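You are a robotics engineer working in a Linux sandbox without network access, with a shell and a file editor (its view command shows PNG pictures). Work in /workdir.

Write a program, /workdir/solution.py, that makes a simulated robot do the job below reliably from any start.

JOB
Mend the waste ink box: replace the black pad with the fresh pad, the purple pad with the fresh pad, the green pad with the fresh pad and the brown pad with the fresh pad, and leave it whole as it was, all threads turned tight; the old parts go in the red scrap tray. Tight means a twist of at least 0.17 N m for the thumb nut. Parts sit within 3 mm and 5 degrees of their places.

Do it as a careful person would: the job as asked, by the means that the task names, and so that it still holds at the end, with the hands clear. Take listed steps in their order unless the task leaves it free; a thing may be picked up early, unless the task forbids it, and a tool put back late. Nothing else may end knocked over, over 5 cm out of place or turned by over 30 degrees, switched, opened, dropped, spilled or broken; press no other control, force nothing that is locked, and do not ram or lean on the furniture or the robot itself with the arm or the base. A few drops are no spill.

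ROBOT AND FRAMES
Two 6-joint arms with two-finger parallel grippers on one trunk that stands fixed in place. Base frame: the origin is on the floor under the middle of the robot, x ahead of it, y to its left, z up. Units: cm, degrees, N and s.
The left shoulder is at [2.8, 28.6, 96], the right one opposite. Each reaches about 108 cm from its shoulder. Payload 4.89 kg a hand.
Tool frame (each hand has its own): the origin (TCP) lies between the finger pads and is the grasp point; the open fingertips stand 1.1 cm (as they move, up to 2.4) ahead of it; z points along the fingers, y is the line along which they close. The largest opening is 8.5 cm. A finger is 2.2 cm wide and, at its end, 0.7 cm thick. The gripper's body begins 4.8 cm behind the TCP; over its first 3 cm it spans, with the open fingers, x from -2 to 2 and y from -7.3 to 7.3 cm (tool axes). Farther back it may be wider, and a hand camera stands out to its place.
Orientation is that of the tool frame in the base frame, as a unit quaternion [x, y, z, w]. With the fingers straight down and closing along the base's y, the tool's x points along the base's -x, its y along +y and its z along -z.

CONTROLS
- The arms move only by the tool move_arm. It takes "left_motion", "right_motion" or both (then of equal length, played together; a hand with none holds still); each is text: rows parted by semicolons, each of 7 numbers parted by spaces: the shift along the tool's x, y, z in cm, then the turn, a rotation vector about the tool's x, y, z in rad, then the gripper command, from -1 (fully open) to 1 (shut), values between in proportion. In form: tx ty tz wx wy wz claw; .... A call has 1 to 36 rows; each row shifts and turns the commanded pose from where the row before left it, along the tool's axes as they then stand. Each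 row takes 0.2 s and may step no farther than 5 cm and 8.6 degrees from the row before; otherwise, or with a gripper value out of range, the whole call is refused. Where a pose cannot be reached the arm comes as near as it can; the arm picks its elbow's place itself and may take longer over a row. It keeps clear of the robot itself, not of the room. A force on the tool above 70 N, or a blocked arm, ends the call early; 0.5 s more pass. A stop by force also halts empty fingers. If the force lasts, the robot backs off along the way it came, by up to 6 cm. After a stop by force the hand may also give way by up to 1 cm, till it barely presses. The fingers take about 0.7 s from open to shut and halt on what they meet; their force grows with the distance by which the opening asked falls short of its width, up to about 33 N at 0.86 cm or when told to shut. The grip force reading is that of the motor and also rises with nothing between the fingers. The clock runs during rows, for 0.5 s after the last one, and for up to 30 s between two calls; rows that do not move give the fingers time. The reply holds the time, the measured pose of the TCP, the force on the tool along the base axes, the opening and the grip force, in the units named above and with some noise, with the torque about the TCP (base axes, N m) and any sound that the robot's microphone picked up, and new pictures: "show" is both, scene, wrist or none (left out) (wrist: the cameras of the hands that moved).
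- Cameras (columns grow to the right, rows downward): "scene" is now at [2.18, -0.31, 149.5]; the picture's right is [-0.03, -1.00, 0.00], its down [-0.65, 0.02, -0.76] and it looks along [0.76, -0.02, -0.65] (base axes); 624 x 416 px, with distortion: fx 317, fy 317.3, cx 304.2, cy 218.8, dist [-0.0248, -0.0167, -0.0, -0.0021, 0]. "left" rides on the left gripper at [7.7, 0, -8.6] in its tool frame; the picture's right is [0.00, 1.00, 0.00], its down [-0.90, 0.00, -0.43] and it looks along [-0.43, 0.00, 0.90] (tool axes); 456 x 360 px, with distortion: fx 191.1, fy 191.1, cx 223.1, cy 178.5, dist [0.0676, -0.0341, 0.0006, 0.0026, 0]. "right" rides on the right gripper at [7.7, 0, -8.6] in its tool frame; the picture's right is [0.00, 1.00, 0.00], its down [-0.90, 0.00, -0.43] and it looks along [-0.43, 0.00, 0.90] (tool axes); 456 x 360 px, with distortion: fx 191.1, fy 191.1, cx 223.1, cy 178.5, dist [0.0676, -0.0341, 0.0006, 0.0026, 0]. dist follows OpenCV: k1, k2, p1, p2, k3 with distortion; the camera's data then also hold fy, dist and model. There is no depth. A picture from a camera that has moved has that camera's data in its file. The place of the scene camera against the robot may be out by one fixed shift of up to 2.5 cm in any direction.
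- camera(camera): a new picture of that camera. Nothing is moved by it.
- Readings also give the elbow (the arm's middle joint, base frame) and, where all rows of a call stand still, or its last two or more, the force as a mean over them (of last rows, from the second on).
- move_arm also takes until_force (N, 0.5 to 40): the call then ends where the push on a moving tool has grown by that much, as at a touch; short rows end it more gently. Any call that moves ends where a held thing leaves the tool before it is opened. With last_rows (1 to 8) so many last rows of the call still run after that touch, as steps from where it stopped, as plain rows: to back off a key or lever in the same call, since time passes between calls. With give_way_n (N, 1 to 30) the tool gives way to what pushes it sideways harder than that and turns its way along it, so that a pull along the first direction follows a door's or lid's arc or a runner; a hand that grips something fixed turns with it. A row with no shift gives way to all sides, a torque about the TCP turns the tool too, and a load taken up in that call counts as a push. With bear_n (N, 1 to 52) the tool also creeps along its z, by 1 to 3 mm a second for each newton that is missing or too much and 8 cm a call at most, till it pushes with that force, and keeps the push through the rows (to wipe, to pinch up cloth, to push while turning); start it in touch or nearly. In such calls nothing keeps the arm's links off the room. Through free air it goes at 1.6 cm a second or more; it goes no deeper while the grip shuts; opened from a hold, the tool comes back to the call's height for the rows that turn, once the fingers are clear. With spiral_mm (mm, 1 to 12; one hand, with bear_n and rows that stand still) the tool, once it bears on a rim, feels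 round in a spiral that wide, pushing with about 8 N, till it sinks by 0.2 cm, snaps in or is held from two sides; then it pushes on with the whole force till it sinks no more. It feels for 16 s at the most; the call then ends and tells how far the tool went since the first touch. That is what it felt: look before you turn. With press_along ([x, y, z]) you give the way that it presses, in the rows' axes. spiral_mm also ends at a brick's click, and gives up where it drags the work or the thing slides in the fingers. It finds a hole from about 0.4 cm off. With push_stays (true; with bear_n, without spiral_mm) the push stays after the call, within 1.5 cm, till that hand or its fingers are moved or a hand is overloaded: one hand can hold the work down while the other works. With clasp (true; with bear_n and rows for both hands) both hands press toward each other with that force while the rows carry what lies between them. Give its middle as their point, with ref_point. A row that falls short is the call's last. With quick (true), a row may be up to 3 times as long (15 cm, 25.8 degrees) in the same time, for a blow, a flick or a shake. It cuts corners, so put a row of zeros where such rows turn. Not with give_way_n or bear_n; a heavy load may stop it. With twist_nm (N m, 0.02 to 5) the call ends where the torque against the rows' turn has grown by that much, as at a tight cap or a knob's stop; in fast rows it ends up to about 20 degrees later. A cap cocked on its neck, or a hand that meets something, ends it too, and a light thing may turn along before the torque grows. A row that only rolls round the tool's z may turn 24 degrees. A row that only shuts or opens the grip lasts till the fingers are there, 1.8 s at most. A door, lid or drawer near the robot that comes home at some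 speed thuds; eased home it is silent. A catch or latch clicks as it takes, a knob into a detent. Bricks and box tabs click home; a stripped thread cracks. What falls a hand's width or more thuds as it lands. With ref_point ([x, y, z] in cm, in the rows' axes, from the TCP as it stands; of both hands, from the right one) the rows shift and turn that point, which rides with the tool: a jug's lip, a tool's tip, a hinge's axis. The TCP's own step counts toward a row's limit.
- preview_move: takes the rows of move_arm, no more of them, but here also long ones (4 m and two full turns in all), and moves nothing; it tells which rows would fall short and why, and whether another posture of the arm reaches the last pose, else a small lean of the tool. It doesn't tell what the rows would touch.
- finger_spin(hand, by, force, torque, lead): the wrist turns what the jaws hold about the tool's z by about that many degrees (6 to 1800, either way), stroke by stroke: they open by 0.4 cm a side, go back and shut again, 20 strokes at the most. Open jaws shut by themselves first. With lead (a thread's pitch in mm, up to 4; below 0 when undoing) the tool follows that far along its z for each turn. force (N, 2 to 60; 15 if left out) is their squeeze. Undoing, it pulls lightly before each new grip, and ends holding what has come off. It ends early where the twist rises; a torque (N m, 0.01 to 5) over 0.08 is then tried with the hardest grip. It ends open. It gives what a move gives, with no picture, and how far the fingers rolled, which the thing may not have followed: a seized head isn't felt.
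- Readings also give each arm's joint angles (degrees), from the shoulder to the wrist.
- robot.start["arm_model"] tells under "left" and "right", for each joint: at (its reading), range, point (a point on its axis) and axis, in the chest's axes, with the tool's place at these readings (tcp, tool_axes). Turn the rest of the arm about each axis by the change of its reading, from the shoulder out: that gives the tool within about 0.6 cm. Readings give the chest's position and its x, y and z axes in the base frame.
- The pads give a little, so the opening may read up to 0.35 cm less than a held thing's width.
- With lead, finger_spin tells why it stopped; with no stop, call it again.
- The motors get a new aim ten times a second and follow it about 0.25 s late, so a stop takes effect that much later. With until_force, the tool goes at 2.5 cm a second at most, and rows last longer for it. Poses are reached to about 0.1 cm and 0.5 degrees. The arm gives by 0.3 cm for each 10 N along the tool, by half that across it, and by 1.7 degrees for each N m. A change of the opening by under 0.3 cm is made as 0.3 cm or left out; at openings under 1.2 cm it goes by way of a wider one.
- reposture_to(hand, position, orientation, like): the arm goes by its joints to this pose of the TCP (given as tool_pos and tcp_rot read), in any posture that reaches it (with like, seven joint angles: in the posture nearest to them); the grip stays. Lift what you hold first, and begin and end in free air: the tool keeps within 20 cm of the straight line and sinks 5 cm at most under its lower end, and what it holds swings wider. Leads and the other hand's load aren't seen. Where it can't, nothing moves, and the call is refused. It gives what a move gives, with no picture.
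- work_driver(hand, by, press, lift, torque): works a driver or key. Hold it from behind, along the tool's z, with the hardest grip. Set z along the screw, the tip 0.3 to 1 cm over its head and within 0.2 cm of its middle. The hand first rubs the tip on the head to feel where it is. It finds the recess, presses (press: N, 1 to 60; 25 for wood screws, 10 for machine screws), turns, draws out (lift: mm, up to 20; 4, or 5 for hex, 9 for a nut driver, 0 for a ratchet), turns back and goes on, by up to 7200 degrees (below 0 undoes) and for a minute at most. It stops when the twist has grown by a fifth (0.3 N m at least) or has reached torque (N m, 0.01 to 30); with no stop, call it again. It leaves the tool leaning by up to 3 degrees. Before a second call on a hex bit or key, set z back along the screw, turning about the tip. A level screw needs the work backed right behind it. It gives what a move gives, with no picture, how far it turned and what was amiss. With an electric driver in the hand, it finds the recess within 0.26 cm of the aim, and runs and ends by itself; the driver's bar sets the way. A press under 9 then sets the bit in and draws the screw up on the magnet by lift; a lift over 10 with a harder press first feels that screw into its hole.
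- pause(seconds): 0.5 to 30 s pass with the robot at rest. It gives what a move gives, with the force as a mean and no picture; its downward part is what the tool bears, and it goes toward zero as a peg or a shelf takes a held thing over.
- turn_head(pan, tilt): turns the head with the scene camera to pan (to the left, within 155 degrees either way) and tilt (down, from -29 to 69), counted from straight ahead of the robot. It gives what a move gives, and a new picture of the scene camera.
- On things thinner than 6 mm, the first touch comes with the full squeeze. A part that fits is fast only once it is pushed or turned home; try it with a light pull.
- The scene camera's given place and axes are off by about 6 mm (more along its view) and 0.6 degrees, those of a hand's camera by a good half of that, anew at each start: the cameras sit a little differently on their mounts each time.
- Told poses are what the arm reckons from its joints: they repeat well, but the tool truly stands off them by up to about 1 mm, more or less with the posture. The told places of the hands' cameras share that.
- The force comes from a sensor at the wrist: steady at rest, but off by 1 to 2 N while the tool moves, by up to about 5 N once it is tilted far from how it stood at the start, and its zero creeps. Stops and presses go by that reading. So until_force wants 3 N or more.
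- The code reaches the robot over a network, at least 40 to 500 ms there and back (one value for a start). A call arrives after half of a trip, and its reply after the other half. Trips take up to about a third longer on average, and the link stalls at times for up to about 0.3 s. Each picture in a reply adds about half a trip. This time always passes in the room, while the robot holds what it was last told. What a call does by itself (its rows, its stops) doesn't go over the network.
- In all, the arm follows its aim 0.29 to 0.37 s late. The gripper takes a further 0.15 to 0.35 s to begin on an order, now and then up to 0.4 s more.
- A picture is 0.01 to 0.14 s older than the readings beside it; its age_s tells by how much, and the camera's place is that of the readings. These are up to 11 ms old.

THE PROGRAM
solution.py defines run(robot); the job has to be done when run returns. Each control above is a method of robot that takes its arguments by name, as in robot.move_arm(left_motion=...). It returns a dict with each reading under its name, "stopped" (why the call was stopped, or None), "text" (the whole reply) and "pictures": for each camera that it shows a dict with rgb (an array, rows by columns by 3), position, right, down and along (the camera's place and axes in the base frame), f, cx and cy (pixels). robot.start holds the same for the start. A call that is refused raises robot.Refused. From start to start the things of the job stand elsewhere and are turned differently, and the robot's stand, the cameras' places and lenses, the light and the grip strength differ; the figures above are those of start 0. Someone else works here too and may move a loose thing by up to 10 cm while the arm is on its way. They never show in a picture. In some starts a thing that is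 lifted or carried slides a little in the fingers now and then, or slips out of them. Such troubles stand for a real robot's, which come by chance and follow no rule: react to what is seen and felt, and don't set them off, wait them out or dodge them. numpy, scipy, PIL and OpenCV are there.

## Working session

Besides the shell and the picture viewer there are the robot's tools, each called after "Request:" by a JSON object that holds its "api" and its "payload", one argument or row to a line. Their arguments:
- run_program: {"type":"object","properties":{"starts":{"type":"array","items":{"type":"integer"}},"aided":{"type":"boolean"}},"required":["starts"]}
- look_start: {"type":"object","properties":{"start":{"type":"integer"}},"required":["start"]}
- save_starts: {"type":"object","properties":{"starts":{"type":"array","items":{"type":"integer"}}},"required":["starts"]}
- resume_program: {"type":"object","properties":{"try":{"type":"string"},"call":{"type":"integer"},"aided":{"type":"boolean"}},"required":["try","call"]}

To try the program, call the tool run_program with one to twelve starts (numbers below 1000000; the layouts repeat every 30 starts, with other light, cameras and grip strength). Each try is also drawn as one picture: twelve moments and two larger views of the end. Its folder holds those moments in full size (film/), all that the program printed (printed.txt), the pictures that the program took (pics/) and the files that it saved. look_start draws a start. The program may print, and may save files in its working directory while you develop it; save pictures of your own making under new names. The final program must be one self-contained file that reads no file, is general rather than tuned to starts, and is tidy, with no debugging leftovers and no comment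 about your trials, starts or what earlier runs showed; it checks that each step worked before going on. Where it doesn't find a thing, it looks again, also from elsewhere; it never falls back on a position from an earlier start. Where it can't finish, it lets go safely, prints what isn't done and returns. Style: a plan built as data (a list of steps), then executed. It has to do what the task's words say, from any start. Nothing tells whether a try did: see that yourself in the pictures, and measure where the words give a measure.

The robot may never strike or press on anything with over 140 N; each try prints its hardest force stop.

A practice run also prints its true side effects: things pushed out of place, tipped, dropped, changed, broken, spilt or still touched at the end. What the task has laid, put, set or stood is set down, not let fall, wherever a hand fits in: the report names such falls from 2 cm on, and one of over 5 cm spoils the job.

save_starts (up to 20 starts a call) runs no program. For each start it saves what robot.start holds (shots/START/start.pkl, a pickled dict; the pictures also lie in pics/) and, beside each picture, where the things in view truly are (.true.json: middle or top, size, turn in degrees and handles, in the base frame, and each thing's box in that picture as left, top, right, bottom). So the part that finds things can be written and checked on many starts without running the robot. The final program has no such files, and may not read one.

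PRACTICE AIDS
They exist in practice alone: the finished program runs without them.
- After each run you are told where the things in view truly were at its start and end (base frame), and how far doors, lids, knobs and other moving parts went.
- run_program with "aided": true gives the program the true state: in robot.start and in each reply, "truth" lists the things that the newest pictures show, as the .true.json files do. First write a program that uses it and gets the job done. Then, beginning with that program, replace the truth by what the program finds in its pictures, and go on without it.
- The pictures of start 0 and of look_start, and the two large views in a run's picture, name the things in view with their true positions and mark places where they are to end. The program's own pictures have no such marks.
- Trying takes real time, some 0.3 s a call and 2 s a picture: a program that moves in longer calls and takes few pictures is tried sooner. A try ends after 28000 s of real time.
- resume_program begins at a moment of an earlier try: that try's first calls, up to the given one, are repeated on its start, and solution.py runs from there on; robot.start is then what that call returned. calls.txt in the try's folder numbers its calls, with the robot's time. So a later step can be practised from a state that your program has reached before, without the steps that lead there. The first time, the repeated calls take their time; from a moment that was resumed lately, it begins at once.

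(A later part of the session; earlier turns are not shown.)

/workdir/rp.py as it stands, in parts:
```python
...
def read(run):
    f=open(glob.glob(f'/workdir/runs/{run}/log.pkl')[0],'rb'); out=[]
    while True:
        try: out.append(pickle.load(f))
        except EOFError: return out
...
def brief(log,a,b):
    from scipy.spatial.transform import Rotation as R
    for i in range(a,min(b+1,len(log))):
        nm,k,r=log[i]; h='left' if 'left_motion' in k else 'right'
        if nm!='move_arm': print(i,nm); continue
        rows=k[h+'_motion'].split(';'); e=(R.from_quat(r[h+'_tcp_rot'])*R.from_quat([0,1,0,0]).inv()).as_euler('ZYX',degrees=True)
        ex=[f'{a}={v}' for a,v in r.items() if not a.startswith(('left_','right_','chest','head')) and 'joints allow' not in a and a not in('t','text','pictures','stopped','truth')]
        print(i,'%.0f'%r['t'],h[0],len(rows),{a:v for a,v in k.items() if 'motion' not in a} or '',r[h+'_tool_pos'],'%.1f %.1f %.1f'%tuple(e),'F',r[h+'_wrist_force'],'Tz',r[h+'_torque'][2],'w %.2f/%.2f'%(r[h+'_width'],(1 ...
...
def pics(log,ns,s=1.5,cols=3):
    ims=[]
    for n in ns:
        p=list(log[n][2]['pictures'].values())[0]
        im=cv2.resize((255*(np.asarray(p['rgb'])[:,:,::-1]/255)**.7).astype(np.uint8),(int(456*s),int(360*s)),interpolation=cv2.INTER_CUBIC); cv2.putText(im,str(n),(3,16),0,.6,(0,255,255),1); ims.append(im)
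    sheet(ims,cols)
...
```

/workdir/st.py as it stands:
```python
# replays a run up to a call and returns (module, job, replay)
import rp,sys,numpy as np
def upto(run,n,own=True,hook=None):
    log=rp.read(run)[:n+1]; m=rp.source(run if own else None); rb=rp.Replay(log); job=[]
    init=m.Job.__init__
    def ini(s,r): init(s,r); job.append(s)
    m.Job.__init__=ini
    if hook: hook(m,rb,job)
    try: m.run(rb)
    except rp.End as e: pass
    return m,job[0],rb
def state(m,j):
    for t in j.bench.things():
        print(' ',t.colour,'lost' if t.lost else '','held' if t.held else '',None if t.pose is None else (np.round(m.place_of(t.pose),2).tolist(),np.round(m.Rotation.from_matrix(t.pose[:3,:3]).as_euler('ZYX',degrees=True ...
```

Request:
{"api": "run_program", "payload": {
  "starts": [30,31,32,33,34,35,36,37,38,39,40,41],
  "aided": true
}}

```text
start 30: the program ran to its end; ended at 836 s after 323 calls; force stops 0; side effects: none; picture: runs/019_start30/film.png
truly, at the start (base frame, cm): fresh pad middle [84.0, 24.5, 76.5], turned -76.0 degrees; fresh pad middle [79.8, 9.5, 76.5], turned -15.0 degrees; fresh pad middle [81.5, 18.0, 76.5], turned 90.0 degrees; fresh pad middle [78.9, 1.5, 76.5], turned 2.0 degrees; box cover middle [86.7, -3.0, 78.2], turned -90.0 degrees; thumb nut middle [86.7, -3.0, 80.0], turned -90.0 degrees; red scrap tray top [83.2, -24.0, 75.0], turned -90.0 degrees; scrap tray middle [83.2, -24.0, 76.0], turned -90.0 degrees; grey job board middle [83.2, -3.0, 74.7], turned -90.0 degrees; waste ink box middle [86.7, -3.0, 77.6], turned -90.0 degrees
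truly, at the end (base frame, cm): box cover middle [86.6, -3.1, 78.2], turned -90.0 degrees; thumb nut middle [86.7, -3.1, 80.0], turned -176.0 degrees; black pad middle [76.9, -23.2, 76.9], turned -180.0 degrees; purple pad middle [80.6, -23.1, 76.9], turned -180.0 degrees; green pad middle [84.0, -23.1, 76.9], turned -180.0 degrees; brown pad middle [87.6, -23.1, 76.9], turned -180.0 degrees; red scrap tray top [83.2, -24.0, 75.0], turned -90.0 degrees
truly, parts that move: control panel turns from 0 (shut) to 72 (open) degrees: 57 at the start, 57 to 57 on the way, 57 at the end; output tray slides from 0 (shut) to 160 (open) mm: 160 at the start, 160 to 160 on the way, 160 at the end
find@5/12 measure@18/42 measure@27/66 find@31/105 take@90/249 take@104/293 tell@106/299 fit@135/377 fit@162/441 fit@188/503 fit@217/577 put@231/617 screw@320/828 see@322/833 take@323/836 The box is mended.

start 31: the program ran to its end; ended at 730 s after 321 calls; force stops 0; side effects: none; picture: runs/019_start31/film.png
truly, at the start (base frame, cm): fresh pad middle [74.1, 8.6, 76.5], turned -159.0 degrees; fresh pad middle [76.9, -0.3, 76.5], turned 63.0 degrees; fresh pad middle [83.9, -0.6, 76.5], turned 67.0 degrees; fresh pad middle [70.4, -16.1, 76.5], turned 65.0 degrees; box cover middle [81.7, -13.0, 78.2], turned -90.0 degrees; thumb nut middle [81.7, -13.0, 80.0], turned -90.0 degrees; red scrap tray top [78.2, -34.0, 75.0], turned -90.0 degrees; scrap tray middle [78.2, -34.0, 76.0], turned -90.0 degrees; grey job board middle [78.2, -13.0, 74.7], turned -90.0 degrees; waste ink box middle [81.7, -13.0, 77.6], turned -90.0 degrees; waste ink beaker middle [97.0, -56.5, 77.8], turned -90.0 degrees; funnel middle [97.5, -36.5, 76.9], turned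 -70.0 degrees; waste ink box leaflet middle [96.5, -12.2, 87.2], turned -90.0 degrees
truly, at the end (base frame, cm): fresh pad middle [81.6, -15.1, 76.9], turned 90.0 degrees; fresh pad middle [81.6, -18.3, 76.9], turned 89.0 degrees; fresh pad middle [81.7, -7.6, 76.9], turned 89.0 degrees; box cover middle [81.6, -13.0, 78.2], turned -90.0 degrees; thumb nut middle [81.6, -13.0, 80.0], turned 163.0 degrees; black pad middle [71.9, -32.7, 76.9], turned -180.0 degrees; purple pad middle [75.5, -32.7, 76.9], turned -180.0 degrees; green pad middle [78.9, -32.7, 76.9], turned 180.0 degrees; brown pad middle [82.5, -32.8, 76.9], turned -180.0 degrees; red scrap tray top [78.2, -34.0, 75.0], turned -90.0 degrees; scrap tray middle [78.2, -34.0, 76.0], turned -90.0 degrees
truly, parts that move: control panel turns from 0 (shut) to 72 (open) degrees: 57 at the start, 57 to 57 on the way, 57 at the end; output tray slides from 0 (shut) to 160 (open) mm: 160 at the start, 160 to 160 on the way, 160 at the end
find@5/9 measure@18/35 measure@27/57 find@31/96 take@90/228 take@103/264 tell@105/269 fit@131/326 fit@157/383 While trying to fit a fresh pad in place of the green one: the fingers didn't shut on the fresh pad as they should
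fit@192/462 fit@218/517 put@231/546 screw@318/724 see@320/728 take@321/730 The box is mended.

start 32: the program ran to its end; ended at 849 s after 336 calls; force stops 0; side effects: none; picture: runs/019_start32/film.png
truly, at the start (base frame, cm): fresh pad middle [89.7, 29.3, 76.5], turned -23.0 degrees; fresh pad middle [77.6, 26.5, 76.5], turned 84.0 degrees; fresh pad middle [77.6, 4.7, 76.5], turned -168.0 degrees; fresh pad middle [90.8, 15.9, 76.5], turned 89.0 degrees; box cover middle [86.7, 2.0, 78.2], turned -90.0 degrees; thumb nut middle [86.7, 2.0, 80.0], turned -90.0 degrees; red scrap tray top [83.2, -19.0, 75.0], turned -90.0 degrees; scrap tray middle [83.2, -19.0, 76.0], turned -90.0 degrees; grey job board middle [83.2, 2.0, 74.7], turned -90.0 degrees
truly, at the end (base frame, cm): box cover middle [86.6, 1.8, 78.2], turned -90.0 degrees; thumb nut middle [86.7, 1.9, 80.0], turned -154.0 degrees; black pad middle [77.2, -17.7, 76.9], turned 0.0 degrees; purple pad middle [80.5, -17.0, 76.9], turned 0.0 degrees; green pad middle [84.1, -17.7, 76.9], turned -179.0 degrees; brown pad middle [89.6, -17.7, 76.9], turned -180.0 degrees; red scrap tray top [83.2, -19.0, 75.0], turned -90.0 degrees
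truly, parts that move: control panel turns from 0 (shut) to 72 (open) degrees: 57 at the start, 57 to 57 on the way, 57 at the end; start key slides from 0 (shut) to 1 (open) mm: -0 at the start, -0 to -0 on the way, -0 at the end; stop key slides from 0 (shut) to 1 (open) mm: -0 at the start, -0 to -0 on the way, -0 at the end; ink key slides from 0 (shut) to 1 (open) mm: -0 at the start, -0 to -0 on the way, -0 at the end; menu key slides from 0 (shut) to 1 (open) mm: -0 at the start, -0 to -0 on the way, -0 at the end; back key slides from 0 (shut) to 1 (open) mm: -0 at the start, -0 to -0 on the way, -0 at the end; output tray slides from 0 (shut) to 160 (open) mm: 160 at the start, 160 to 160 on the way, 160 at the end
find@5/10 measure@18/38 measure@27/62 find@33/113 take@92/257 take@105/294 tell@107/299 fit@133/359 fit@160/436 fit@189/511 fit@230/612 put@244/654 screw@333/840 see@335/844 take@336/848 The box is mended.

start 33: the program ran to its end; ended at 841 s after 324 calls; force stops 0; side effects: none; picture: runs/019_start33/film.png
truly, at the start (base frame, cm): fresh pad middle [84.6, 19.3, 76.5], turned 13.0 degrees; fresh pad middle [80.3, 11.3, 76.5], turned -38.0 degrees; fresh pad middle [70.3, 18.3, 76.5], turned -68.0 degrees; fresh pad middle [74.2, -12.6, 76.5], turned 14.0 degrees; box cover middle [81.7, -8.0, 78.2], turned -90.0 degrees; thumb nut middle [81.7, -8.0, 80.0], turned -90.0 degrees; red scrap tray top [78.2, -29.0, 75.0], turned -90.0 degrees; scrap tray middle [78.2, -29.0, 76.0], turned -90.0 degrees; grey job board middle [78.2, -8.0, 74.7], turned -90.0 degrees; waste ink box middle [81.7, -8.0, 77.6], turned -90.0 degrees
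truly, at the end (base frame, cm): fresh pad middle [81.7, -13.3, 76.9], turned -90.0 degrees; fresh pad middle [81.7, -10.3, 76.9], turned 90.0 degrees; fresh pad middle [81.7, -5.9, 76.9], turned -90.0 degrees; fresh pad middle [81.8, -2.7, 76.9], turned 90.0 degrees; box cover middle [81.7, -8.1, 78.2], turned -91.0 degrees; thumb nut middle [81.7, -8.0, 80.0], turned 163.0 degrees; black pad middle [72.0, -30.7, 76.9], turned -179.0 degrees; purple pad middle [75.8, -27.7, 76.9], turned -179.0 degrees; green pad middle [85.0, -27.7, 76.9], turned -179.0 degrees; brown pad middle [81.5, -27.7, 76.9], turned -179.0 degrees; red scrap tray top [78.2, -29.0, 75.0], turned -90.0 degrees; scrap tray middle [78.2, -29.0, 76.0], turned -90.0 degrees
truly, parts that move: control panel turns from 0 (shut) to 72 (open) degrees: 57 at the start, 57 to 57 on the way, 57 at the end; output tray slides from 0 (shut) to 160 (open) mm: 160 at the start, 160 to 160 on the way, 160 at the end
find@5/9 measure@18/39 measure@27/65 find@31/105 take@90/255 take@103/294 tell@105/300 fit@131/365 fit@157/429 fit@183/493 fit@210/561 put@225/616 screw@321/831 see@323/837 take@324/840 The box is mended.

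start 34: the program ran to its end; ended at 766 s after 319 calls; force stops 0; side effects: none; picture: runs/019_start34/film.png
truly, at the start (base frame, cm): fresh pad middle [65.1, 13.5, 76.5], turned -127.0 degrees; fresh pad middle [65.7, -7.8, 76.5], turned -119.0 degrees; fresh pad middle [72.4, 9.6, 76.5], turned 18.0 degrees; fresh pad middle [77.6, 1.4, 76.5], turned 164.0 degrees; box cover middle [76.7, -13.0, 78.2], turned -90.0 degrees; thumb nut middle [76.7, -13.0, 80.0], turned -90.0 degrees; red scrap tray top [73.2, -34.0, 75.0], turned -90.0 degrees; scrap tray middle [73.2, -34.0, 76.0], turned -90.0 degrees; funnel middle [92.5, -36.5, 76.9], turned -70.0 degrees; waste ink beaker middle [92.0, -56.5, 77.8], turned -90.0 degrees; waste ink box middle [76.7, -13.0, 77.6], turned -90.0 degrees; grey job board middle [73.2, -13.0, 74.7], turned -90.0 degrees; waste ink box leaflet middle [91.5, -12.2, 87.2], turned -90.0 degrees; cyan bottle cap middle [105.9, -42.7, 85.8], turned -92.0 degrees; black bottle cap middle [106.5, -36.5, 85.8], turned -100.0 degrees; magenta bottle cap middle [106.5, -48.9, 85.8], turned -84.0 degrees
truly, at the end (base frame, cm): fresh pad middle [76.6, -18.3, 76.9], turned -90.0 degrees; fresh pad middle [76.6, -15.3, 76.9], turned -91.0 degrees; fresh pad middle [76.7, -7.7, 76.9], turned 90.0 degrees; fresh pad middle [76.7, -10.8, 76.9], turned -90.0 degrees; box cover middle [76.6, -13.1, 78.2], turned -90.0 degrees; thumb nut middle [76.6, -13.0, 80.0], turned 176.0 degrees; black pad middle [66.7, -32.7, 76.9], turned 179.0 degrees; purple pad middle [70.3, -32.6, 76.9], turned 180.0 degrees; green pad middle [73.7, -32.6, 76.9], turned -180.0 degrees; brown pad middle [79.3, -32.6, 76.9], turned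 180.0 degrees; red scrap tray top [73.2, -34.0, 75.0], turned -90.0 degrees; scrap tray middle [73.2, -34.0, 76.0], turned -90.0 degrees; spray bottle trigger middle [90.5, 53.7, 96.5], turned to -0.0 degrees (shut 0.0, open 20.0)
truly, parts that move: spray bottle trigger turns from 0 (shut) to 20 (open) degrees: -0 at the start, -0 to -0 on the way, -0 at the end; control panel turns from 0 (shut) to 72 (open) degrees: 57 at the start, 57 to 57 on the way, 57 at the end; output tray slides from 0 (shut) to 160 (open) mm: 160 at the start, 160 to 160 on the way, 160 at the end; start key slides from 0 (shut) to 1 (open) mm: -0 at the start, -0 to -0 on the way, -0 at the end; scan key slides from 0 (shut) to 1 (open) mm: -0 at the start, -0 to -0 on the way, -0 at the end
find@5/8 measure@18/34 measure@27/56 find@33/109 take@92/248 take@105/284 tell@107/289 fit@134/350 fit@161/425 fit@187/479 fit@213/535 put@227/570 screw@316/760 see@318/764 take@319/766 The box is mended.

start 35: the program ran to its end; ended at 705 s after 314 calls; force stops 0; side effects: none; picture: runs/019_start35/film.png
truly, at the start (base frame, cm): fresh pad middle [88.9, 14.5, 76.5], turned 140.0 degrees; fresh pad middle [73.6, 7.8, 76.5], turned 164.0 degrees; fresh pad middle [75.0, -3.7, 76.5], turned -119.0 degrees; fresh pad middle [82.6, 16.2, 76.5], turned -168.0 degrees; box cover middle [86.7, -3.0, 78.2], turned -90.0 degrees; thumb nut middle [86.7, -3.0, 80.0], turned -90.0 degrees; red scrap tray top [83.2, -24.0, 75.0], turned -90.0 degrees; scrap tray middle [83.2, -24.0, 76.0], turned -90.0 degrees; grey job board middle [83.2, -3.0, 74.7], turned -90.0 degrees
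truly, at the end (base frame, cm): fresh pad middle [86.6, -8.2, 76.9], turned 90.0 degrees; fresh pad middle [86.6, -0.9, 76.9], turned 90.0 degrees; fresh pad middle [86.7, 2.4, 76.9], turned -91.0 degrees; fresh pad middle [86.8, -5.1, 76.9], turned -90.0 degrees; box cover middle [86.7, -3.0, 78.2], turned -90.0 degrees; thumb nut middle [86.7, -3.0, 80.0], turned -155.0 degrees; black pad middle [77.2, -22.9, 76.9], turned -180.0 degrees; purple pad middle [84.2, -19.9, 76.9], turned -89.0 degrees; green pad middle [89.0, -22.7, 76.9], turned -179.0 degrees; brown pad middle [80.8, -27.7, 76.9], turned 91.0 degrees; red scrap tray top [83.2, -24.0, 75.0], turned -90.0 degrees
truly, parts that move: control panel turns from 0 (shut) to 72 (open) degrees: 57 at the start, 57 to 57 on the way, 57 at the end; output tray slides from 0 (shut) to 160 (open) mm: 160 at the start, 160 to 160 on the way, 160 at the end; start key slides from 0 (shut) to 1 (open) mm: -0 at the start, -0 to -0 on the way, -0 at the end; stop key slides from 0 (shut) to 1 (open) mm: -0 at the start, -0 to -0 on the way, -0 at the end
find@5/10 measure@18/33 measure@27/54 find@31/92 take@90/214 take@103/248 tell@105/253 fit@133/314 fit@160/372 fit@187/445 fit@214/502 put@229/536 screw@311/697 see@313/701 take@314/705 The box is mended.

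start 36: the program ran to its end; ended at 917 s after 369 calls; force stops 0; side effects: none; picture: runs/019_start36/film.png
truly, at the start (base frame, cm): fresh pad middle [75.3, 8.5, 76.5], turned -121.0 degrees; fresh pad middle [74.2, -2.3, 76.5], turned -123.0 degrees; fresh pad middle [85.7, 9.7, 76.5], turned 15.0 degrees; fresh pad middle [85.0, 17.7, 76.5], turned -15.0 degrees; box cover middle [86.7, -3.0, 78.2], turned -90.0 degrees; thumb nut middle [86.7, -3.0, 80.0], turned -90.0 degrees; red scrap tray top [83.2, -24.0, 75.0], turned -90.0 degrees; scrap tray middle [83.2, -24.0, 76.0], turned -90.0 degrees; grey job board middle [83.2, -3.0, 74.7], turned -90.0 degrees; waste ink box middle [86.7, -3.0, 77.6], turned -90.0 degrees
truly, at the end (base frame, cm): fresh pad middle [86.7, 2.2, 76.9], turned -90.0 degrees; fresh pad middle [86.6, -0.7, 76.9], turned -90.0 degrees; fresh pad middle [86.6, -5.3, 76.9], turned 89.0 degrees; fresh pad middle [86.6, -8.3, 76.9], turned -91.0 degrees; box cover middle [86.6, -2.9, 78.2], turned -91.0 degrees; thumb nut middle [86.6, -3.0, 80.0], turned -163.0 degrees; black pad middle [77.1, -22.6, 76.9], turned -179.0 degrees; purple pad middle [80.5, -22.7, 76.9], turned -180.0 degrees; green pad middle [84.0, -22.6, 76.9], turned -180.0 degrees; brown pad middle [87.7, -22.6, 76.9], turned 180.0 degrees; red scrap tray top [83.2, -24.0, 75.0], turned -90.0 degrees
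truly, parts that move: control panel turns from 0 (shut) to 72 (open) degrees: 57 at the start, 57 to 57 on the way, 57 at the end; output tray slides from 0 (shut) to 160 (open) mm: 160 at the start, 160 to 160 on the way, 160 at the end; start key slides from 0 (shut) to 1 (open) mm: -0 at the start, -0 to -0 on the way, -0 at the end; stop key slides from 0 (shut) to 1 (open) mm: -0 at the start, -0 to -0 on the way, -0 at the end; feed key slides from 0 (shut) to 1 (open) mm: -0 at the start, -0 to -0 on the way, -0 at the end
find@5/9 measure@18/35 measure@27/57 find@31/94 take@90/225 take@103/262 tell@105/267 fit@132/339 fit@159/394 fit@191/457 fit@220/525 While trying to put the cover on: the cover can't be set down in its place
put@281/734 screw@366/908 see@368/912 take@369/917 The box is mended.

start 37: the program ran to its end; ended at 817 s after 333 calls; force stops 0; side effects: none; picture: runs/019_start37/film.png
truly, at the start (base frame, cm): fresh pad middle [69.5, 0.8, 76.5], turned -154.0 degrees; fresh pad middle [81.1, 28.7, 76.5], turned -87.0 degrees; fresh pad middle [65.3, 13.6, 76.5], turned 74.0 degrees; fresh pad middle [66.3, 24.3, 76.5], turned -107.0 degrees; box cover middle [76.7, 2.0, 78.2], turned -90.0 degrees; thumb nut middle [76.7, 2.0, 80.0], turned -90.0 degrees; red scrap tray top [73.2, -19.0, 75.0], turned -90.0 degrees; scrap tray middle [73.2, -19.0, 76.0], turned -90.0 degrees; grey job board middle [73.2, 2.0, 74.7], turned -90.0 degrees; funnel middle [92.5, -21.5, 76.9], turned -70.0 degrees; waste ink box middle [76.7, 2.0, 77.6], turned -90.0 degrees; waste ink beaker middle [92.0, -41.5, 77.8], turned -90.0 degrees
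truly, at the end (base frame, cm): box cover middle [76.6, 1.9, 78.2], turned -90.0 degrees; thumb nut middle [76.7, 1.9, 80.0], turned 174.0 degrees; black pad middle [70.6, -15.1, 76.9], turned -89.0 degrees; purple pad middle [69.9, -18.5, 76.9], turned -90.0 degrees; green pad middle [69.9, -22.1, 76.9], turned -90.0 degrees; brown pad middle [75.5, -17.8, 76.9], turned 0.0 degrees; red scrap tray top [73.2, -19.0, 75.0], turned -90.0 degrees; scrap tray middle [73.2, -19.0, 76.0], turned -90.0 degrees
truly, parts that move: control panel turns from 0 (shut) to 72 (open) degrees: 57 at the start, 57 to 57 on the way, 57 at the end; output tray slides from 0 (shut) to 160 (open) mm: 160 at the start, 160 to 160 on the way, 160 at the end; start key slides from 0 (shut) to 1 (open) mm: -0 at the start, -0 to -0 on the way, -0 at the end; stop key slides from 0 (shut) to 1 (open) mm: -0 at the start, -0 to -0 on the way, -0 at the end; scan key slides from 0 (shut) to 1 (open) mm: -0 at the start, -0 to -0 on the way, -0 at the end; copy key slides from 0 (shut) to 1 (open) mm: -0 at the start, -0 to -0 on the way, -0 at the end
find@5/8 measure@18/35 measure@27/56 find@33/108 take@92/250 take@105/287 tell@107/291 fit@133/353 fit@161/427 fit@189/500 fit@228/594 put@241/625 screw@330/807 see@332/810 take@333/817 The box is mended.

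start 38: the program ran to its end; ended at 752 s after 319 calls; force stops 0; side effects: none; picture: runs/019_start38/film.png
truly, at the start (base frame, cm): fresh pad middle [83.0, 24.6, 76.5], turned -138.0 degrees; fresh pad middle [82.1, 11.2, 76.5], turned 67.0 degrees; fresh pad middle [74.7, 21.6, 76.5], turned 47.0 degrees; fresh pad middle [82.6, 16.8, 76.5], turned -81.0 degrees; box cover middle [81.7, -3.0, 78.2], turned -90.0 degrees; thumb nut middle [81.7, -3.0, 80.0], turned -90.0 degrees; red scrap tray top [78.2, -24.0, 75.0], turned -90.0 degrees; scrap tray middle [78.2, -24.0, 76.0], turned -90.0 degrees; funnel middle [97.5, -26.5, 76.9], turned -70.0 degrees; grey job board middle [78.2, -3.0, 74.7], turned -90.0 degrees; waste ink beaker middle [97.0, -46.5, 77.8], turned -90.0 degrees; waste ink box middle [81.7, -3.0, 77.6], turned -90.0 degrees
truly, at the end (base frame, cm): fresh pad middle [81.6, -5.4, 76.9], turned 90.0 degrees; fresh pad middle [81.6, -0.8, 76.9], turned 90.0 degrees; fresh pad middle [81.6, 2.2, 76.9], turned 90.0 degrees; fresh pad middle [81.7, -8.3, 76.9], turned -90.0 degrees; box cover middle [81.6, -3.0, 78.2], turned -89.0 degrees; thumb nut middle [81.6, -3.1, 80.0], turned -163.0 degrees; black pad middle [75.4, -19.9, 76.9], turned -90.0 degrees; purple pad middle [80.5, -22.7, 76.9], turned 179.0 degrees; green pad middle [84.5, -22.6, 76.9], turned 180.0 degrees; brown pad middle [76.7, -27.4, 76.9], turned -90.0 degrees; red scrap tray top [78.2, -24.0, 75.0], turned -90.0 degrees; scrap tray middle [78.2, -24.0, 76.0], turned -90.0 degrees
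truly, parts that move: control panel turns from 0 (shut) to 72 (open) degrees: 57 at the start, 57 to 57 on the way, 57 at the end; output tray slides from 0 (shut) to 160 (open) mm: 160 at the start, 160 to 160 on the way, 160 at the end
find@5/10 measure@18/37 measure@27/60 find@31/98 take@90/230 take@103/266 tell@105/271 fit@132/331 fit@159/394 fit@187/459 fit@216/526 put@232/568 screw@316/743 see@318/748 take@319/752 The box is mended.

start 39: the program ran to its end; ended at 798 s after 324 calls; force stops 0; side effects: none; picture: runs/019_start39/film.png
truly, at the start (base frame, cm): fresh pad middle [77.1, 1.9, 76.5], turned 76.0 degrees; fresh pad middle [90.5, 29.9, 76.5], turned 74.0 degrees; fresh pad middle [81.7, 20.2, 76.5], turned -166.0 degrees; fresh pad middle [89.3, 16.3, 76.5], turned -40.0 degrees; box cover middle [86.7, 2.0, 78.2], turned -90.0 degrees; thumb nut middle [86.7, 2.0, 80.0], turned -90.0 degrees; red scrap tray top [83.2, -19.0, 75.0], turned -90.0 degrees; scrap tray middle [83.2, -19.0, 76.0], turned -90.0 degrees; grey job board middle [83.2, 2.0, 74.7], turned -90.0 degrees
truly, at the end (base frame, cm): box cover middle [86.7, 1.9, 78.2], turned -90.0 degrees; thumb nut middle [86.7, 1.9, 80.0], turned -154.0 degrees; black pad middle [77.1, -17.7, 76.9], turned 0.0 degrees; purple pad middle [80.4, -17.0, 76.9], turned 0.0 degrees; green pad middle [86.7, -14.8, 76.9], turned -90.0 degrees; brown pad middle [86.7, -18.3, 76.9], turned -90.0 degrees; red scrap tray top [83.2, -19.0, 75.0], turned -90.0 degrees
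truly, parts that move: mouse button slides from 0 (shut) to 1 (open) mm: -0 at the start, -0 to -0 on the way, -0 at the end; caps key slides from 0 (shut) to 2 (open) mm: -0 at the start, -0 to -0 on the way, -0 at the end; control panel turns from 0 (shut) to 72 (open) degrees: 57 at the start, 57 to 57 on the way, 57 at the end; start key slides from 0 (shut) to 1 (open) mm: -0 at the start, -0 to -0 on the way, -0 at the end; stop key slides from 0 (shut) to 1 (open) mm: -0 at the start, -0 to -0 on the way, -0 at the end; ink key slides from 0 (shut) to 1 (open) mm: -0 at the start, -0 to -0 on the way, -0 at the end; menu key slides from 0 (shut) to 1 (open) mm: -0 at the start, -0 to -0 on the way, -0 at the end; back key slides from 0 (shut) to 1 (open) mm: -0 at the start, -0 to -0 on the way, -0 at the end
find@5/10 measure@18/37 measure@27/61 find@37/139 take@96/280 take@109/317 tell@111/322 fit@137/383 fit@163/440 fit@191/503 fit@219/572 put@232/603 screw@321/788 see@323/792 take@324/798 The box is mended.

start 40: the program ran to its end; ended at 680 s after 319 calls; force stops 0; side effects: none; picture: runs/019_start40/film.png
truly, at the start (base frame, cm): fresh pad middle [87.7, 9.0, 76.5], turned 20.0 degrees; fresh pad middle [73.7, -6.7, 76.5], turned 26.0 degrees; fresh pad middle [74.1, 1.5, 76.5], turned -142.0 degrees; fresh pad middle [74.4, 15.6, 76.5], turned 6.0 degrees; box cover middle [86.7, -8.0, 78.2], turned -90.0 degrees; thumb nut middle [86.7, -8.0, 80.0], turned -90.0 degrees; red scrap tray top [83.2, -29.0, 75.0], turned -90.0 degrees; scrap tray middle [83.2, -29.0, 76.0], turned -90.0 degrees; grey job board middle [83.2, -8.0, 74.7], turned -90.0 degrees; waste ink box middle [86.7, -8.0, 77.6], turned -90.0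 degrees
truly, at the end (base frame, cm): fresh pad middle [86.7, -2.7, 76.9], turned 89.0 degrees; box cover middle [86.7, -8.0, 78.2], turned -91.0 degrees; thumb nut middle [86.6, -8.1, 80.0], turned 173.0 degrees; black pad middle [77.0, -28.0, 76.9], turned -180.0 degrees; purple pad middle [80.6, -27.9, 76.9], turned 180.0 degrees; green pad middle [84.1, -27.9, 76.9], turned 180.0 degrees; brown pad middle [87.6, -28.0, 76.9], turned 180.0 degrees; red scrap tray top [83.2, -29.0, 75.0], turned -90.0 degrees
truly, parts that move: start key slides from 0 (shut) to 1 (open) mm: -0 at the start, -0 to -0 on the way, -0 at the end; control panel turns from 0 (shut) to 72 (open) degrees: 57 at the start, 57 to 57 on the way, 57 at the end; output tray slides from 0 (shut) to 160 (open) mm: 160 at the start, 160 to 160 on the way, 160 at the end
find@5/11 measure@18/34 measure@27/55 find@31/92 take@90/211 take@103/244 tell@105/248 fit@131/300 fit@157/350 fit@183/401 fit@210/468 put@225/502 screw@316/672 see@318/677 take@319/680 The box is mended.

start 41: the program ran to its end; ended at 814 s after 332 calls; force stops 0; side effects: none; picture: runs/019_start41/film.png
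truly, at the start (base frame, cm): fresh pad middle [70.4, -5.8, 76.5], turned -61.0 degrees; fresh pad middle [77.3, 20.9, 76.5], turned 16.0 degrees; fresh pad middle [68.5, 20.5, 76.5], turned -151.0 degrees; fresh pad middle [86.4, 23.2, 76.5], turned -87.0 degrees; box cover middle [81.7, -3.0, 78.2], turned -90.0 degrees; thumb nut middle [81.7, -3.0, 80.0], turned -90.0 degrees; red scrap tray top [78.2, -24.0, 75.0], turned -90.0 degrees; scrap tray middle [78.2, -24.0, 76.0], turned -90.0 degrees; spray bottle middle [95.5, 60.0, 87.5], turned -90.0 degrees; spray bottle trigger middle [95.5, 63.6, 96.5], turned to -0.0 degrees (shut 0.0, open 20.0); control panel middle [112.8, 30.5, 86.1], turned to 57.0 degrees (shut 0.0, open 72.0); waste ink box middle [81.7, -3.0, 77.6], turned -90.0 degrees; grey job board middle [78.2, -3.0, 74.7], turned -90.0 degrees; funnel middle [97.5, -26.5, 76.9], turned -70.0 degrees; waste ink box leaflet middle [96.5, -2.2, 87.2], turned -90.0 degrees; waste ink beaker middle [97.0, -46.5, 77.8], turned -90.0 degrees
truly, at the end (base frame, cm): fresh pad middle [81.7, 2.2, 76.9], turned 89.0 degrees; fresh pad middle [81.6, -5.4, 76.9], turned 90.0 degrees; fresh pad middle [81.6, -0.8, 76.9], turned -91.0 degrees; fresh pad middle [81.6, -8.4, 76.9], turned -91.0 degrees; box cover middle [81.6, -3.1, 78.2], turned -90.0 degrees; thumb nut middle [81.7, -3.1, 80.0], turned -163.0 degrees; black pad middle [75.4, -20.1, 76.9], turned -90.0 degrees; purple pad middle [80.5, -22.8, 76.9], turned -180.0 degrees; green pad middle [84.8, -22.7, 76.9], turned -180.0 degrees; brown pad middle [76.2, -27.6, 76.9], turned -89.0 degrees; red scrap tray top [78.2, -24.0, 75.0], turned -90.0 degrees; scrap tray middle [78.2, -24.0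, 76.0], turned -90.0 degrees
truly, parts that move: spray bottle trigger turns from 0 (shut) to 20 (open) degrees: -0 at the start, -0 to -0 on the way, -0 at the end; control panel turns from 0 (shut) to 72 (open) degrees: 57 at the start, 57 to 57 on the way, 57 at the end; output tray slides from 0 (shut) to 160 (open) mm: 160 at the start, 160 to 160 on the way, 160 at the end
find@5/9 measure@18/34 measure@27/56 find@33/106 take@92/240 take@105/277 tell@107/282 fit@138/377 fit@164/433 fit@191/508 fit@232/601 put@245/630 screw@329/805 see@331/809 take@332/814 The box is mended.
```

```bash
cd /workdir; export OMP_NUM_THREADS=1 OPENBLAS_NUM_THREADS=1; cat tmp/ev10.txt; cp -r src src_019; timeout 570 python3 tr.py 019_start31:150:195 019_start36:215:285
```

```text
white  n 180 true p2/10/25/50 [0.   0.59 0.71 0.77] in place p0/2/10 [0.28 0.57 0.64] false n 130 top [0.58 0.57 0.57 0.55 0.53 0.52 0.52 0.51 0.51 0.51] dt 9.3
black  n 27 true p2/10/25/50 [0.46 0.49 0.6  0.7 ] in place p0/2/10 [0.34 0.36 0.47] false n 60 top [0.5  0.5  0.49 0.49 0.45 0.45 0.44 0.43 0.43 0.4 ] dt 6.0
old    n 39 true p2/10/25/50 [0.   0.62 0.69 0.75] in place p0/2/10 [0.16 0.41 0.6 ] false n 2 top [0.39 0.25] dt 1.9
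yellow n 72 true p2/10/25/50 [0.52 0.6  0.64 0.71] in place p0/2/10 [0.32 0.49 0.58] false n 1 top [0.38] dt 1.2
blue   n 41 true p2/10/25/50 [0.   0.68 0.76 0.82] in place p0/2/10 [0.39 0.53 0.7 ] false n 2 top [0.61 0.25] dt 3.1
019_start31
157 PICK r green [0.0, -2.2, 2.3] up2 w 5.0 tilt 0->0 to [-2.7, -19.8, 2.3]
170 PICK r white [-4.7, 12.7, 1.9] up2 w 5.0 tilt 0->0 to [0.0, -2.2, 2.3]
177 While trying to fit a fresh pad in place of the green one: the fingers didn't shut on the fresh pad as they should
179 white found [-11.7, 17.3, 1.8] err 0.2 t0
179 PICK r white [-11.7, 17.3, 1.8] up2 w 5.0 tilt 0->0 to [0.0, -2.2, 2.3]
192 PICK r brown [0.0, -5.4, 2.3] up2 w 5.0 tilt 0->0 to [0.8, -19.8, 2.3]
019_start36
220 PICK r blue [-10.7, 22.3, 1.0] up2 w 5.8 tilt 14->14 to [0.0, 0.0, 3.6]
227 load blue off [0.3, -7.9, 0.0] tilt 0 / 0 w 5.8 gf 22.7 z 5.6
231 left 1.62 blue [-0.0, -0.4, 5.2]
232 spiral stopped in row 2 (right hand): it sank and bears again, or is held from two sides; the commanded pose is now the measure
233 spiral 
234 load blue off [0.2, -8.0, 0.4] tilt 2 / 1 w 5.8 gf 23.1 z 5.5
238 left 1.58 blue [-0.0, -0.4, 5.2]
239 spiral 
240 load blue off [0.6, -7.9, 0.6] tilt 5 / 1 w 5.8 gf 22.8 z 4.7
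240 spiral 
241 While trying to put the cover on: the cover can't be set down in its place
245 load blue off [0.3, -7.9, 1.4] tilt 11 / 0 w 5.8 gf 22.6 z 1.2
248 *blue LOST [-9.5, 1.5, 1.0] err 8.2 t12
250 blue found [-9.1, -6.5, 1.1] err 1.4 t12; yellow LOST [-7.2, -8.9, 0.7] err 0.1 t0
252 blue moved [-9.2, -6.5, 2.3] err 0.2 t12
266 PICK r blue [-9.2, -6.5, 2.3] up2 w 5.8 tilt 5->7 to [0.0, 0.0, 3.6]
272 load blue off [-0.0, -0.1, 0.1] tilt 11 / 12 w 5.85 gf 22.6 z 7.2
274 yellow found [-7.1, -9.0, 0.8] err 0.0 t0
276 left 1.68 blue [-0.0, -0.3, 5.1]
277 spiral stopped in row 2 (right hand): it sank and bears again, or is held from two sides; the commanded pose is now the measure
278 spiral stopped in row 2 (right hand): it sank and bears again, or is held from two sides; the commanded pose is now the measure
281 PICK r yellow [-7.1, -9.0, 0.8] up2 w 2.4 tilt 0->0 to [0.0, 0.0, 6.1]
```

View /workdir/runs/019_start36/film.png

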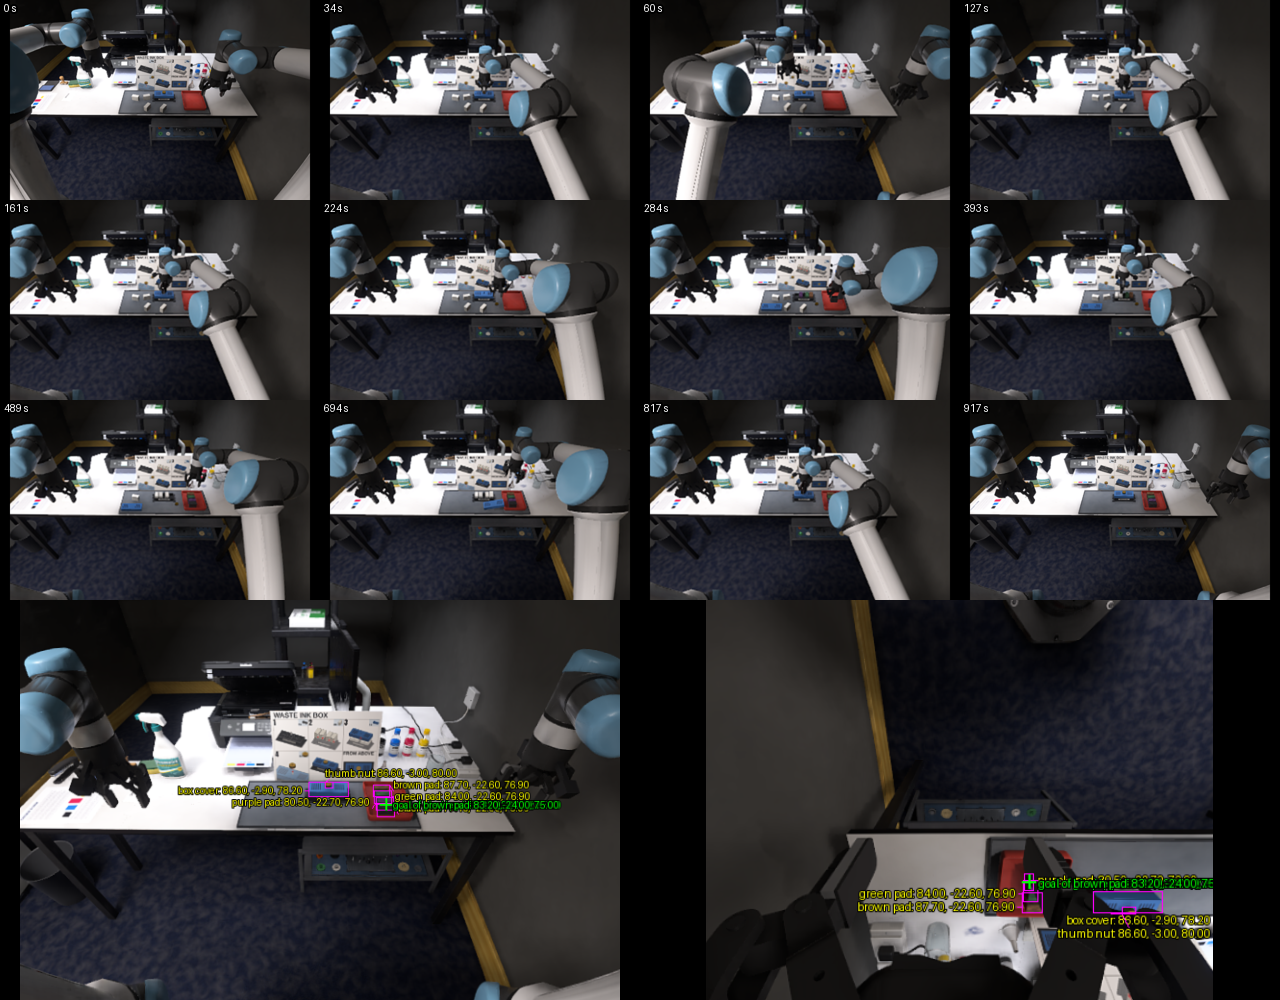

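```bash
cd /workdir; export OMP_NUM_THREADS=1 OPENBLAS_NUM_THREADS=1; python3 - <<'E'
import rp,numpy as np
for run,a,b,name in(('019_start36',219,230,'box cover'),('019_start31',169,178,'fresh pad')):
    log=rp.read(run); rp.brief(log,a,b)
    for i in range(a,b+1):
        print(i,[(t['centre'],t['yaw']) for t in log[i][2].get('truth',[]) if t['name']==name])
log=rp.read('019_start36'); rp.pics(log,[n for n in range(219,252) if log[n][2].get('pictures')][:6],1.0,3)
E
```

```text
219 524 l 5  [86.65, -7.65, 84.09] -90.2 -20.9 0.2 F [-0.3, 0.4, -1.1] Tz -0.02 w 6.39/6.40 gf 0.0 
220 525 l 1 {'show': 'wrist'} [86.65, -7.65, 84.09] -90.2 -20.9 0.2 F [-0.4, 0.5, -1.2] Tz -0.02 w 6.39/6.40 gf 0.0 
221 529 l 15  [50.07, 42.04, 105.07] -0.0 0.1 -0.2 F [-0.1, 0.3, -0.5] Tz -0.01 w 6.39/6.40 gf 0.0 
222 533 r 16  [75.87, 19.01, 83.35] 90.2 -13.7 0.1 F [0.5, -0.8, 0.4] Tz 0.01 w 8.48/8.50 gf 0.1 
223 535 r 1 {'show': 'wrist'} [75.87, 19.01, 83.43] 90.1 -14.1 -0.0 F [0.9, -1.0, -0.2] Tz 0.04 w 7.21/7.20 gf 0.1 
224 536 r 1  [75.97, 19.03, 83.41] 90.7 -13.7 0.0 F [0.6, -0.6, 0.3] Tz 0.01 w 7.21/7.20 gf 0.0 
225 539 r 14 {'until_force': 3.5} [75.84, 19.01, 77.14] 90.3 -14.0 0.0 F [0.2, -1.2, 0.3] Tz 0.0 w 7.21/7.20 gf 0.0 
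226 541 r 1  [75.8, 18.97, 77.22] 89.9 -14.1 -0.1 F [0.9, -1.3, 2.8] Tz -0.03 w 5.80/5.22 gf 22.3 
227 543 r 6  [75.76, 18.97, 81.68] 90.0 -14.1 -0.2 F [0.6, -0.9, -0.8] Tz 0.01 w 5.80/5.22 gf 22.7 
228 546 r 12  [86.63, -3.22, 84.57] 90.1 -14.1 -0.1 F [0.7, -0.5, -0.2] Tz 0.01 w 5.80/5.22 gf 22.3 
229 547 r 1 {'show': 'wrist'} [86.62, -3.23, 84.64] 90.0 -14.0 -0.1 F [0.5, -0.5, 0.0] Tz 0.01 w 5.80/5.22 gf 22.3 
230 549 r 1  [86.63, -3.33, 84.61] 90.0 -14.0 -0.1 F [0.6, -0.4, -0.2] Tz 0.02 w 5.80/5.22 gf 22.7 
219 [([75.9, 19.3, 75.6], -90.0)]
220 [([75.9, 19.3, 75.6], -90.0)]
221 [([75.9, 19.3, 75.6], -90.0)]
222 [([75.9, 19.3, 75.6], -90.0)]
223 [([75.9, 19.3, 75.6], -90.0)]
224 [([75.9, 19.3, 75.6], -90.0)]
225 [([76.6, 11.5, 75.6], -89.0)]
226 [([76.1, 11.4, 75.6], -87.0)]
227 [([76.1, 11.4, 80.1], -87.0)]
228 [([87.0, -10.8, 83.0], -87.0)]
229 [([87.0, -10.8, 83.1], -87.0)]
230 [([87.0, -10.9, 83.0], -87.0)]
169 408 r 6  [78.9, -32.67, 83.83] -0.3 -0.1 0.2 F [-0.4, -0.2, -0.4] Tz -0.02 w 6.40/6.40 gf 0.0 
170 409 r 1 {'show': 'wrist'} [78.9, -32.67, 83.83] -0.3 -0.1 0.2 F [-0.6, 0.0, -0.3] Tz -0.01 w 6.40/6.40 gf 0.0 
171 412 r 9  [76.73, -0.37, 83.85] 63.8 0.3 0.0 F [-0.6, -0.5, -0.3] Tz 0.0 w 6.40/6.40 gf 0.0 
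172 413 r 1 {'show': 'wrist'} [76.77, -0.32, 83.86] 63.8 0.2 -0.0 F [-0.6, -0.5, 0.0] Tz -0.01 w 6.40/6.40 gf 0.0 
173 414 r 1  [76.86, -0.23, 83.85] 62.4 -0.2 0.1 F [-0.4, -0.3, 0.1] Tz -0.01 w 6.40/6.40 gf 0.1 
174 418 r 11 {'until_force': 3.5} [76.84, -0.27, 79.27] 62.9 -0.1 0.1 F [-0.7, 0.0, 0.4] Tz 0.01 w 6.40/6.40 gf 0.0 
175 419 r 1  [76.83, -0.26, 79.27] 62.9 0.4 -0.0 F [-0.3, -0.4, 0.4] Tz 0.01 w 3.00/3.00 gf 0.0 
176 421 r 1  [76.83, -0.26, 79.27] 62.9 0.4 -0.0 F [-0.5, -0.5, 0.5] Tz -0.01 w 6.40/6.40 gf 0.0 
177 423 r 6  [76.84, -0.26, 83.78] 62.9 0.3 0.0 F [-0.5, 0.1, -0.4] Tz 0.0 w 6.40/6.40 gf 0.0 
178 426 r 9  [79.51, -0.21, 88.51] 0.1 0.0 0.0 F [-0.9, 0.1, -0.5] Tz -0.01 w 6.40/6.40 gf 0.0 
169 [([81.6, -10.8, 76.9], -90.0), ([76.9, -0.3, 76.5], 63.0), ([83.9, -0.6, 76.5], 67.0), ([81.7, -7.7, 76.9], 90.0)]
170 [([81.6, -10.8, 76.9], -90.0), ([76.9, -0.3, 76.5], 63.0), ([83.9, -0.6, 76.5], 67.0), ([81.7, -7.7, 76.9], 90.0)]
171 [([81.6, -10.8, 76.9], -90.0), ([76.9, -0.3, 76.5], 63.0), ([83.9, -0.6, 76.5], 67.0), ([81.7, -7.7, 76.9], 90.0)]
172 [([81.6, -10.8, 76.9], -90.0), ([76.9, -0.3, 76.5], 63.0), ([83.9, -0.6, 76.5], 67.0), ([81.7, -7.7, 76.9], 90.0)]
173 [([81.6, -10.8, 76.9], -90.0), ([76.9, -0.3, 76.5], 63.0), ([83.9, -0.6, 76.5], 67.0), ([81.7, -7.7, 76.9], 90.0)]
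174 [([81.6, -10.8, 76.9], -90.0), ([70.0, 4.3, 76.5], 57.0), ([83.9, -0.6, 76.5], 67.0), ([81.7, -7.7, 76.9], 90.0)]
175 [([81.6, -10.8, 76.9], -90.0), ([70.0, 4.3, 76.5], 57.0), ([83.9, -0.6, 76.5], 67.0), ([81.7, -7.7, 76.9], 90.0)]
176 [([81.6, -10.8, 76.9], -90.0), ([70.0, 4.3, 76.5], 57.0), ([83.9, -0.6, 76.5], 67.0), ([81.7, -7.7, 76.9], 90.0)]
177 [([81.6, -10.8, 76.9], -90.0), ([70.0, 4.3, 76.5], 57.0), ([83.9, -0.6, 76.5], 67.0), ([81.7, -7.7, 76.9], 90.0)]
178 [([81.6, -10.8, 76.9], -90.0), ([70.0, 4.3, 76.5], 57.0), ([83.9, -0.6, 76.5], 67.0), ([81.7, -7.7, 76.9], 90.0)]
```

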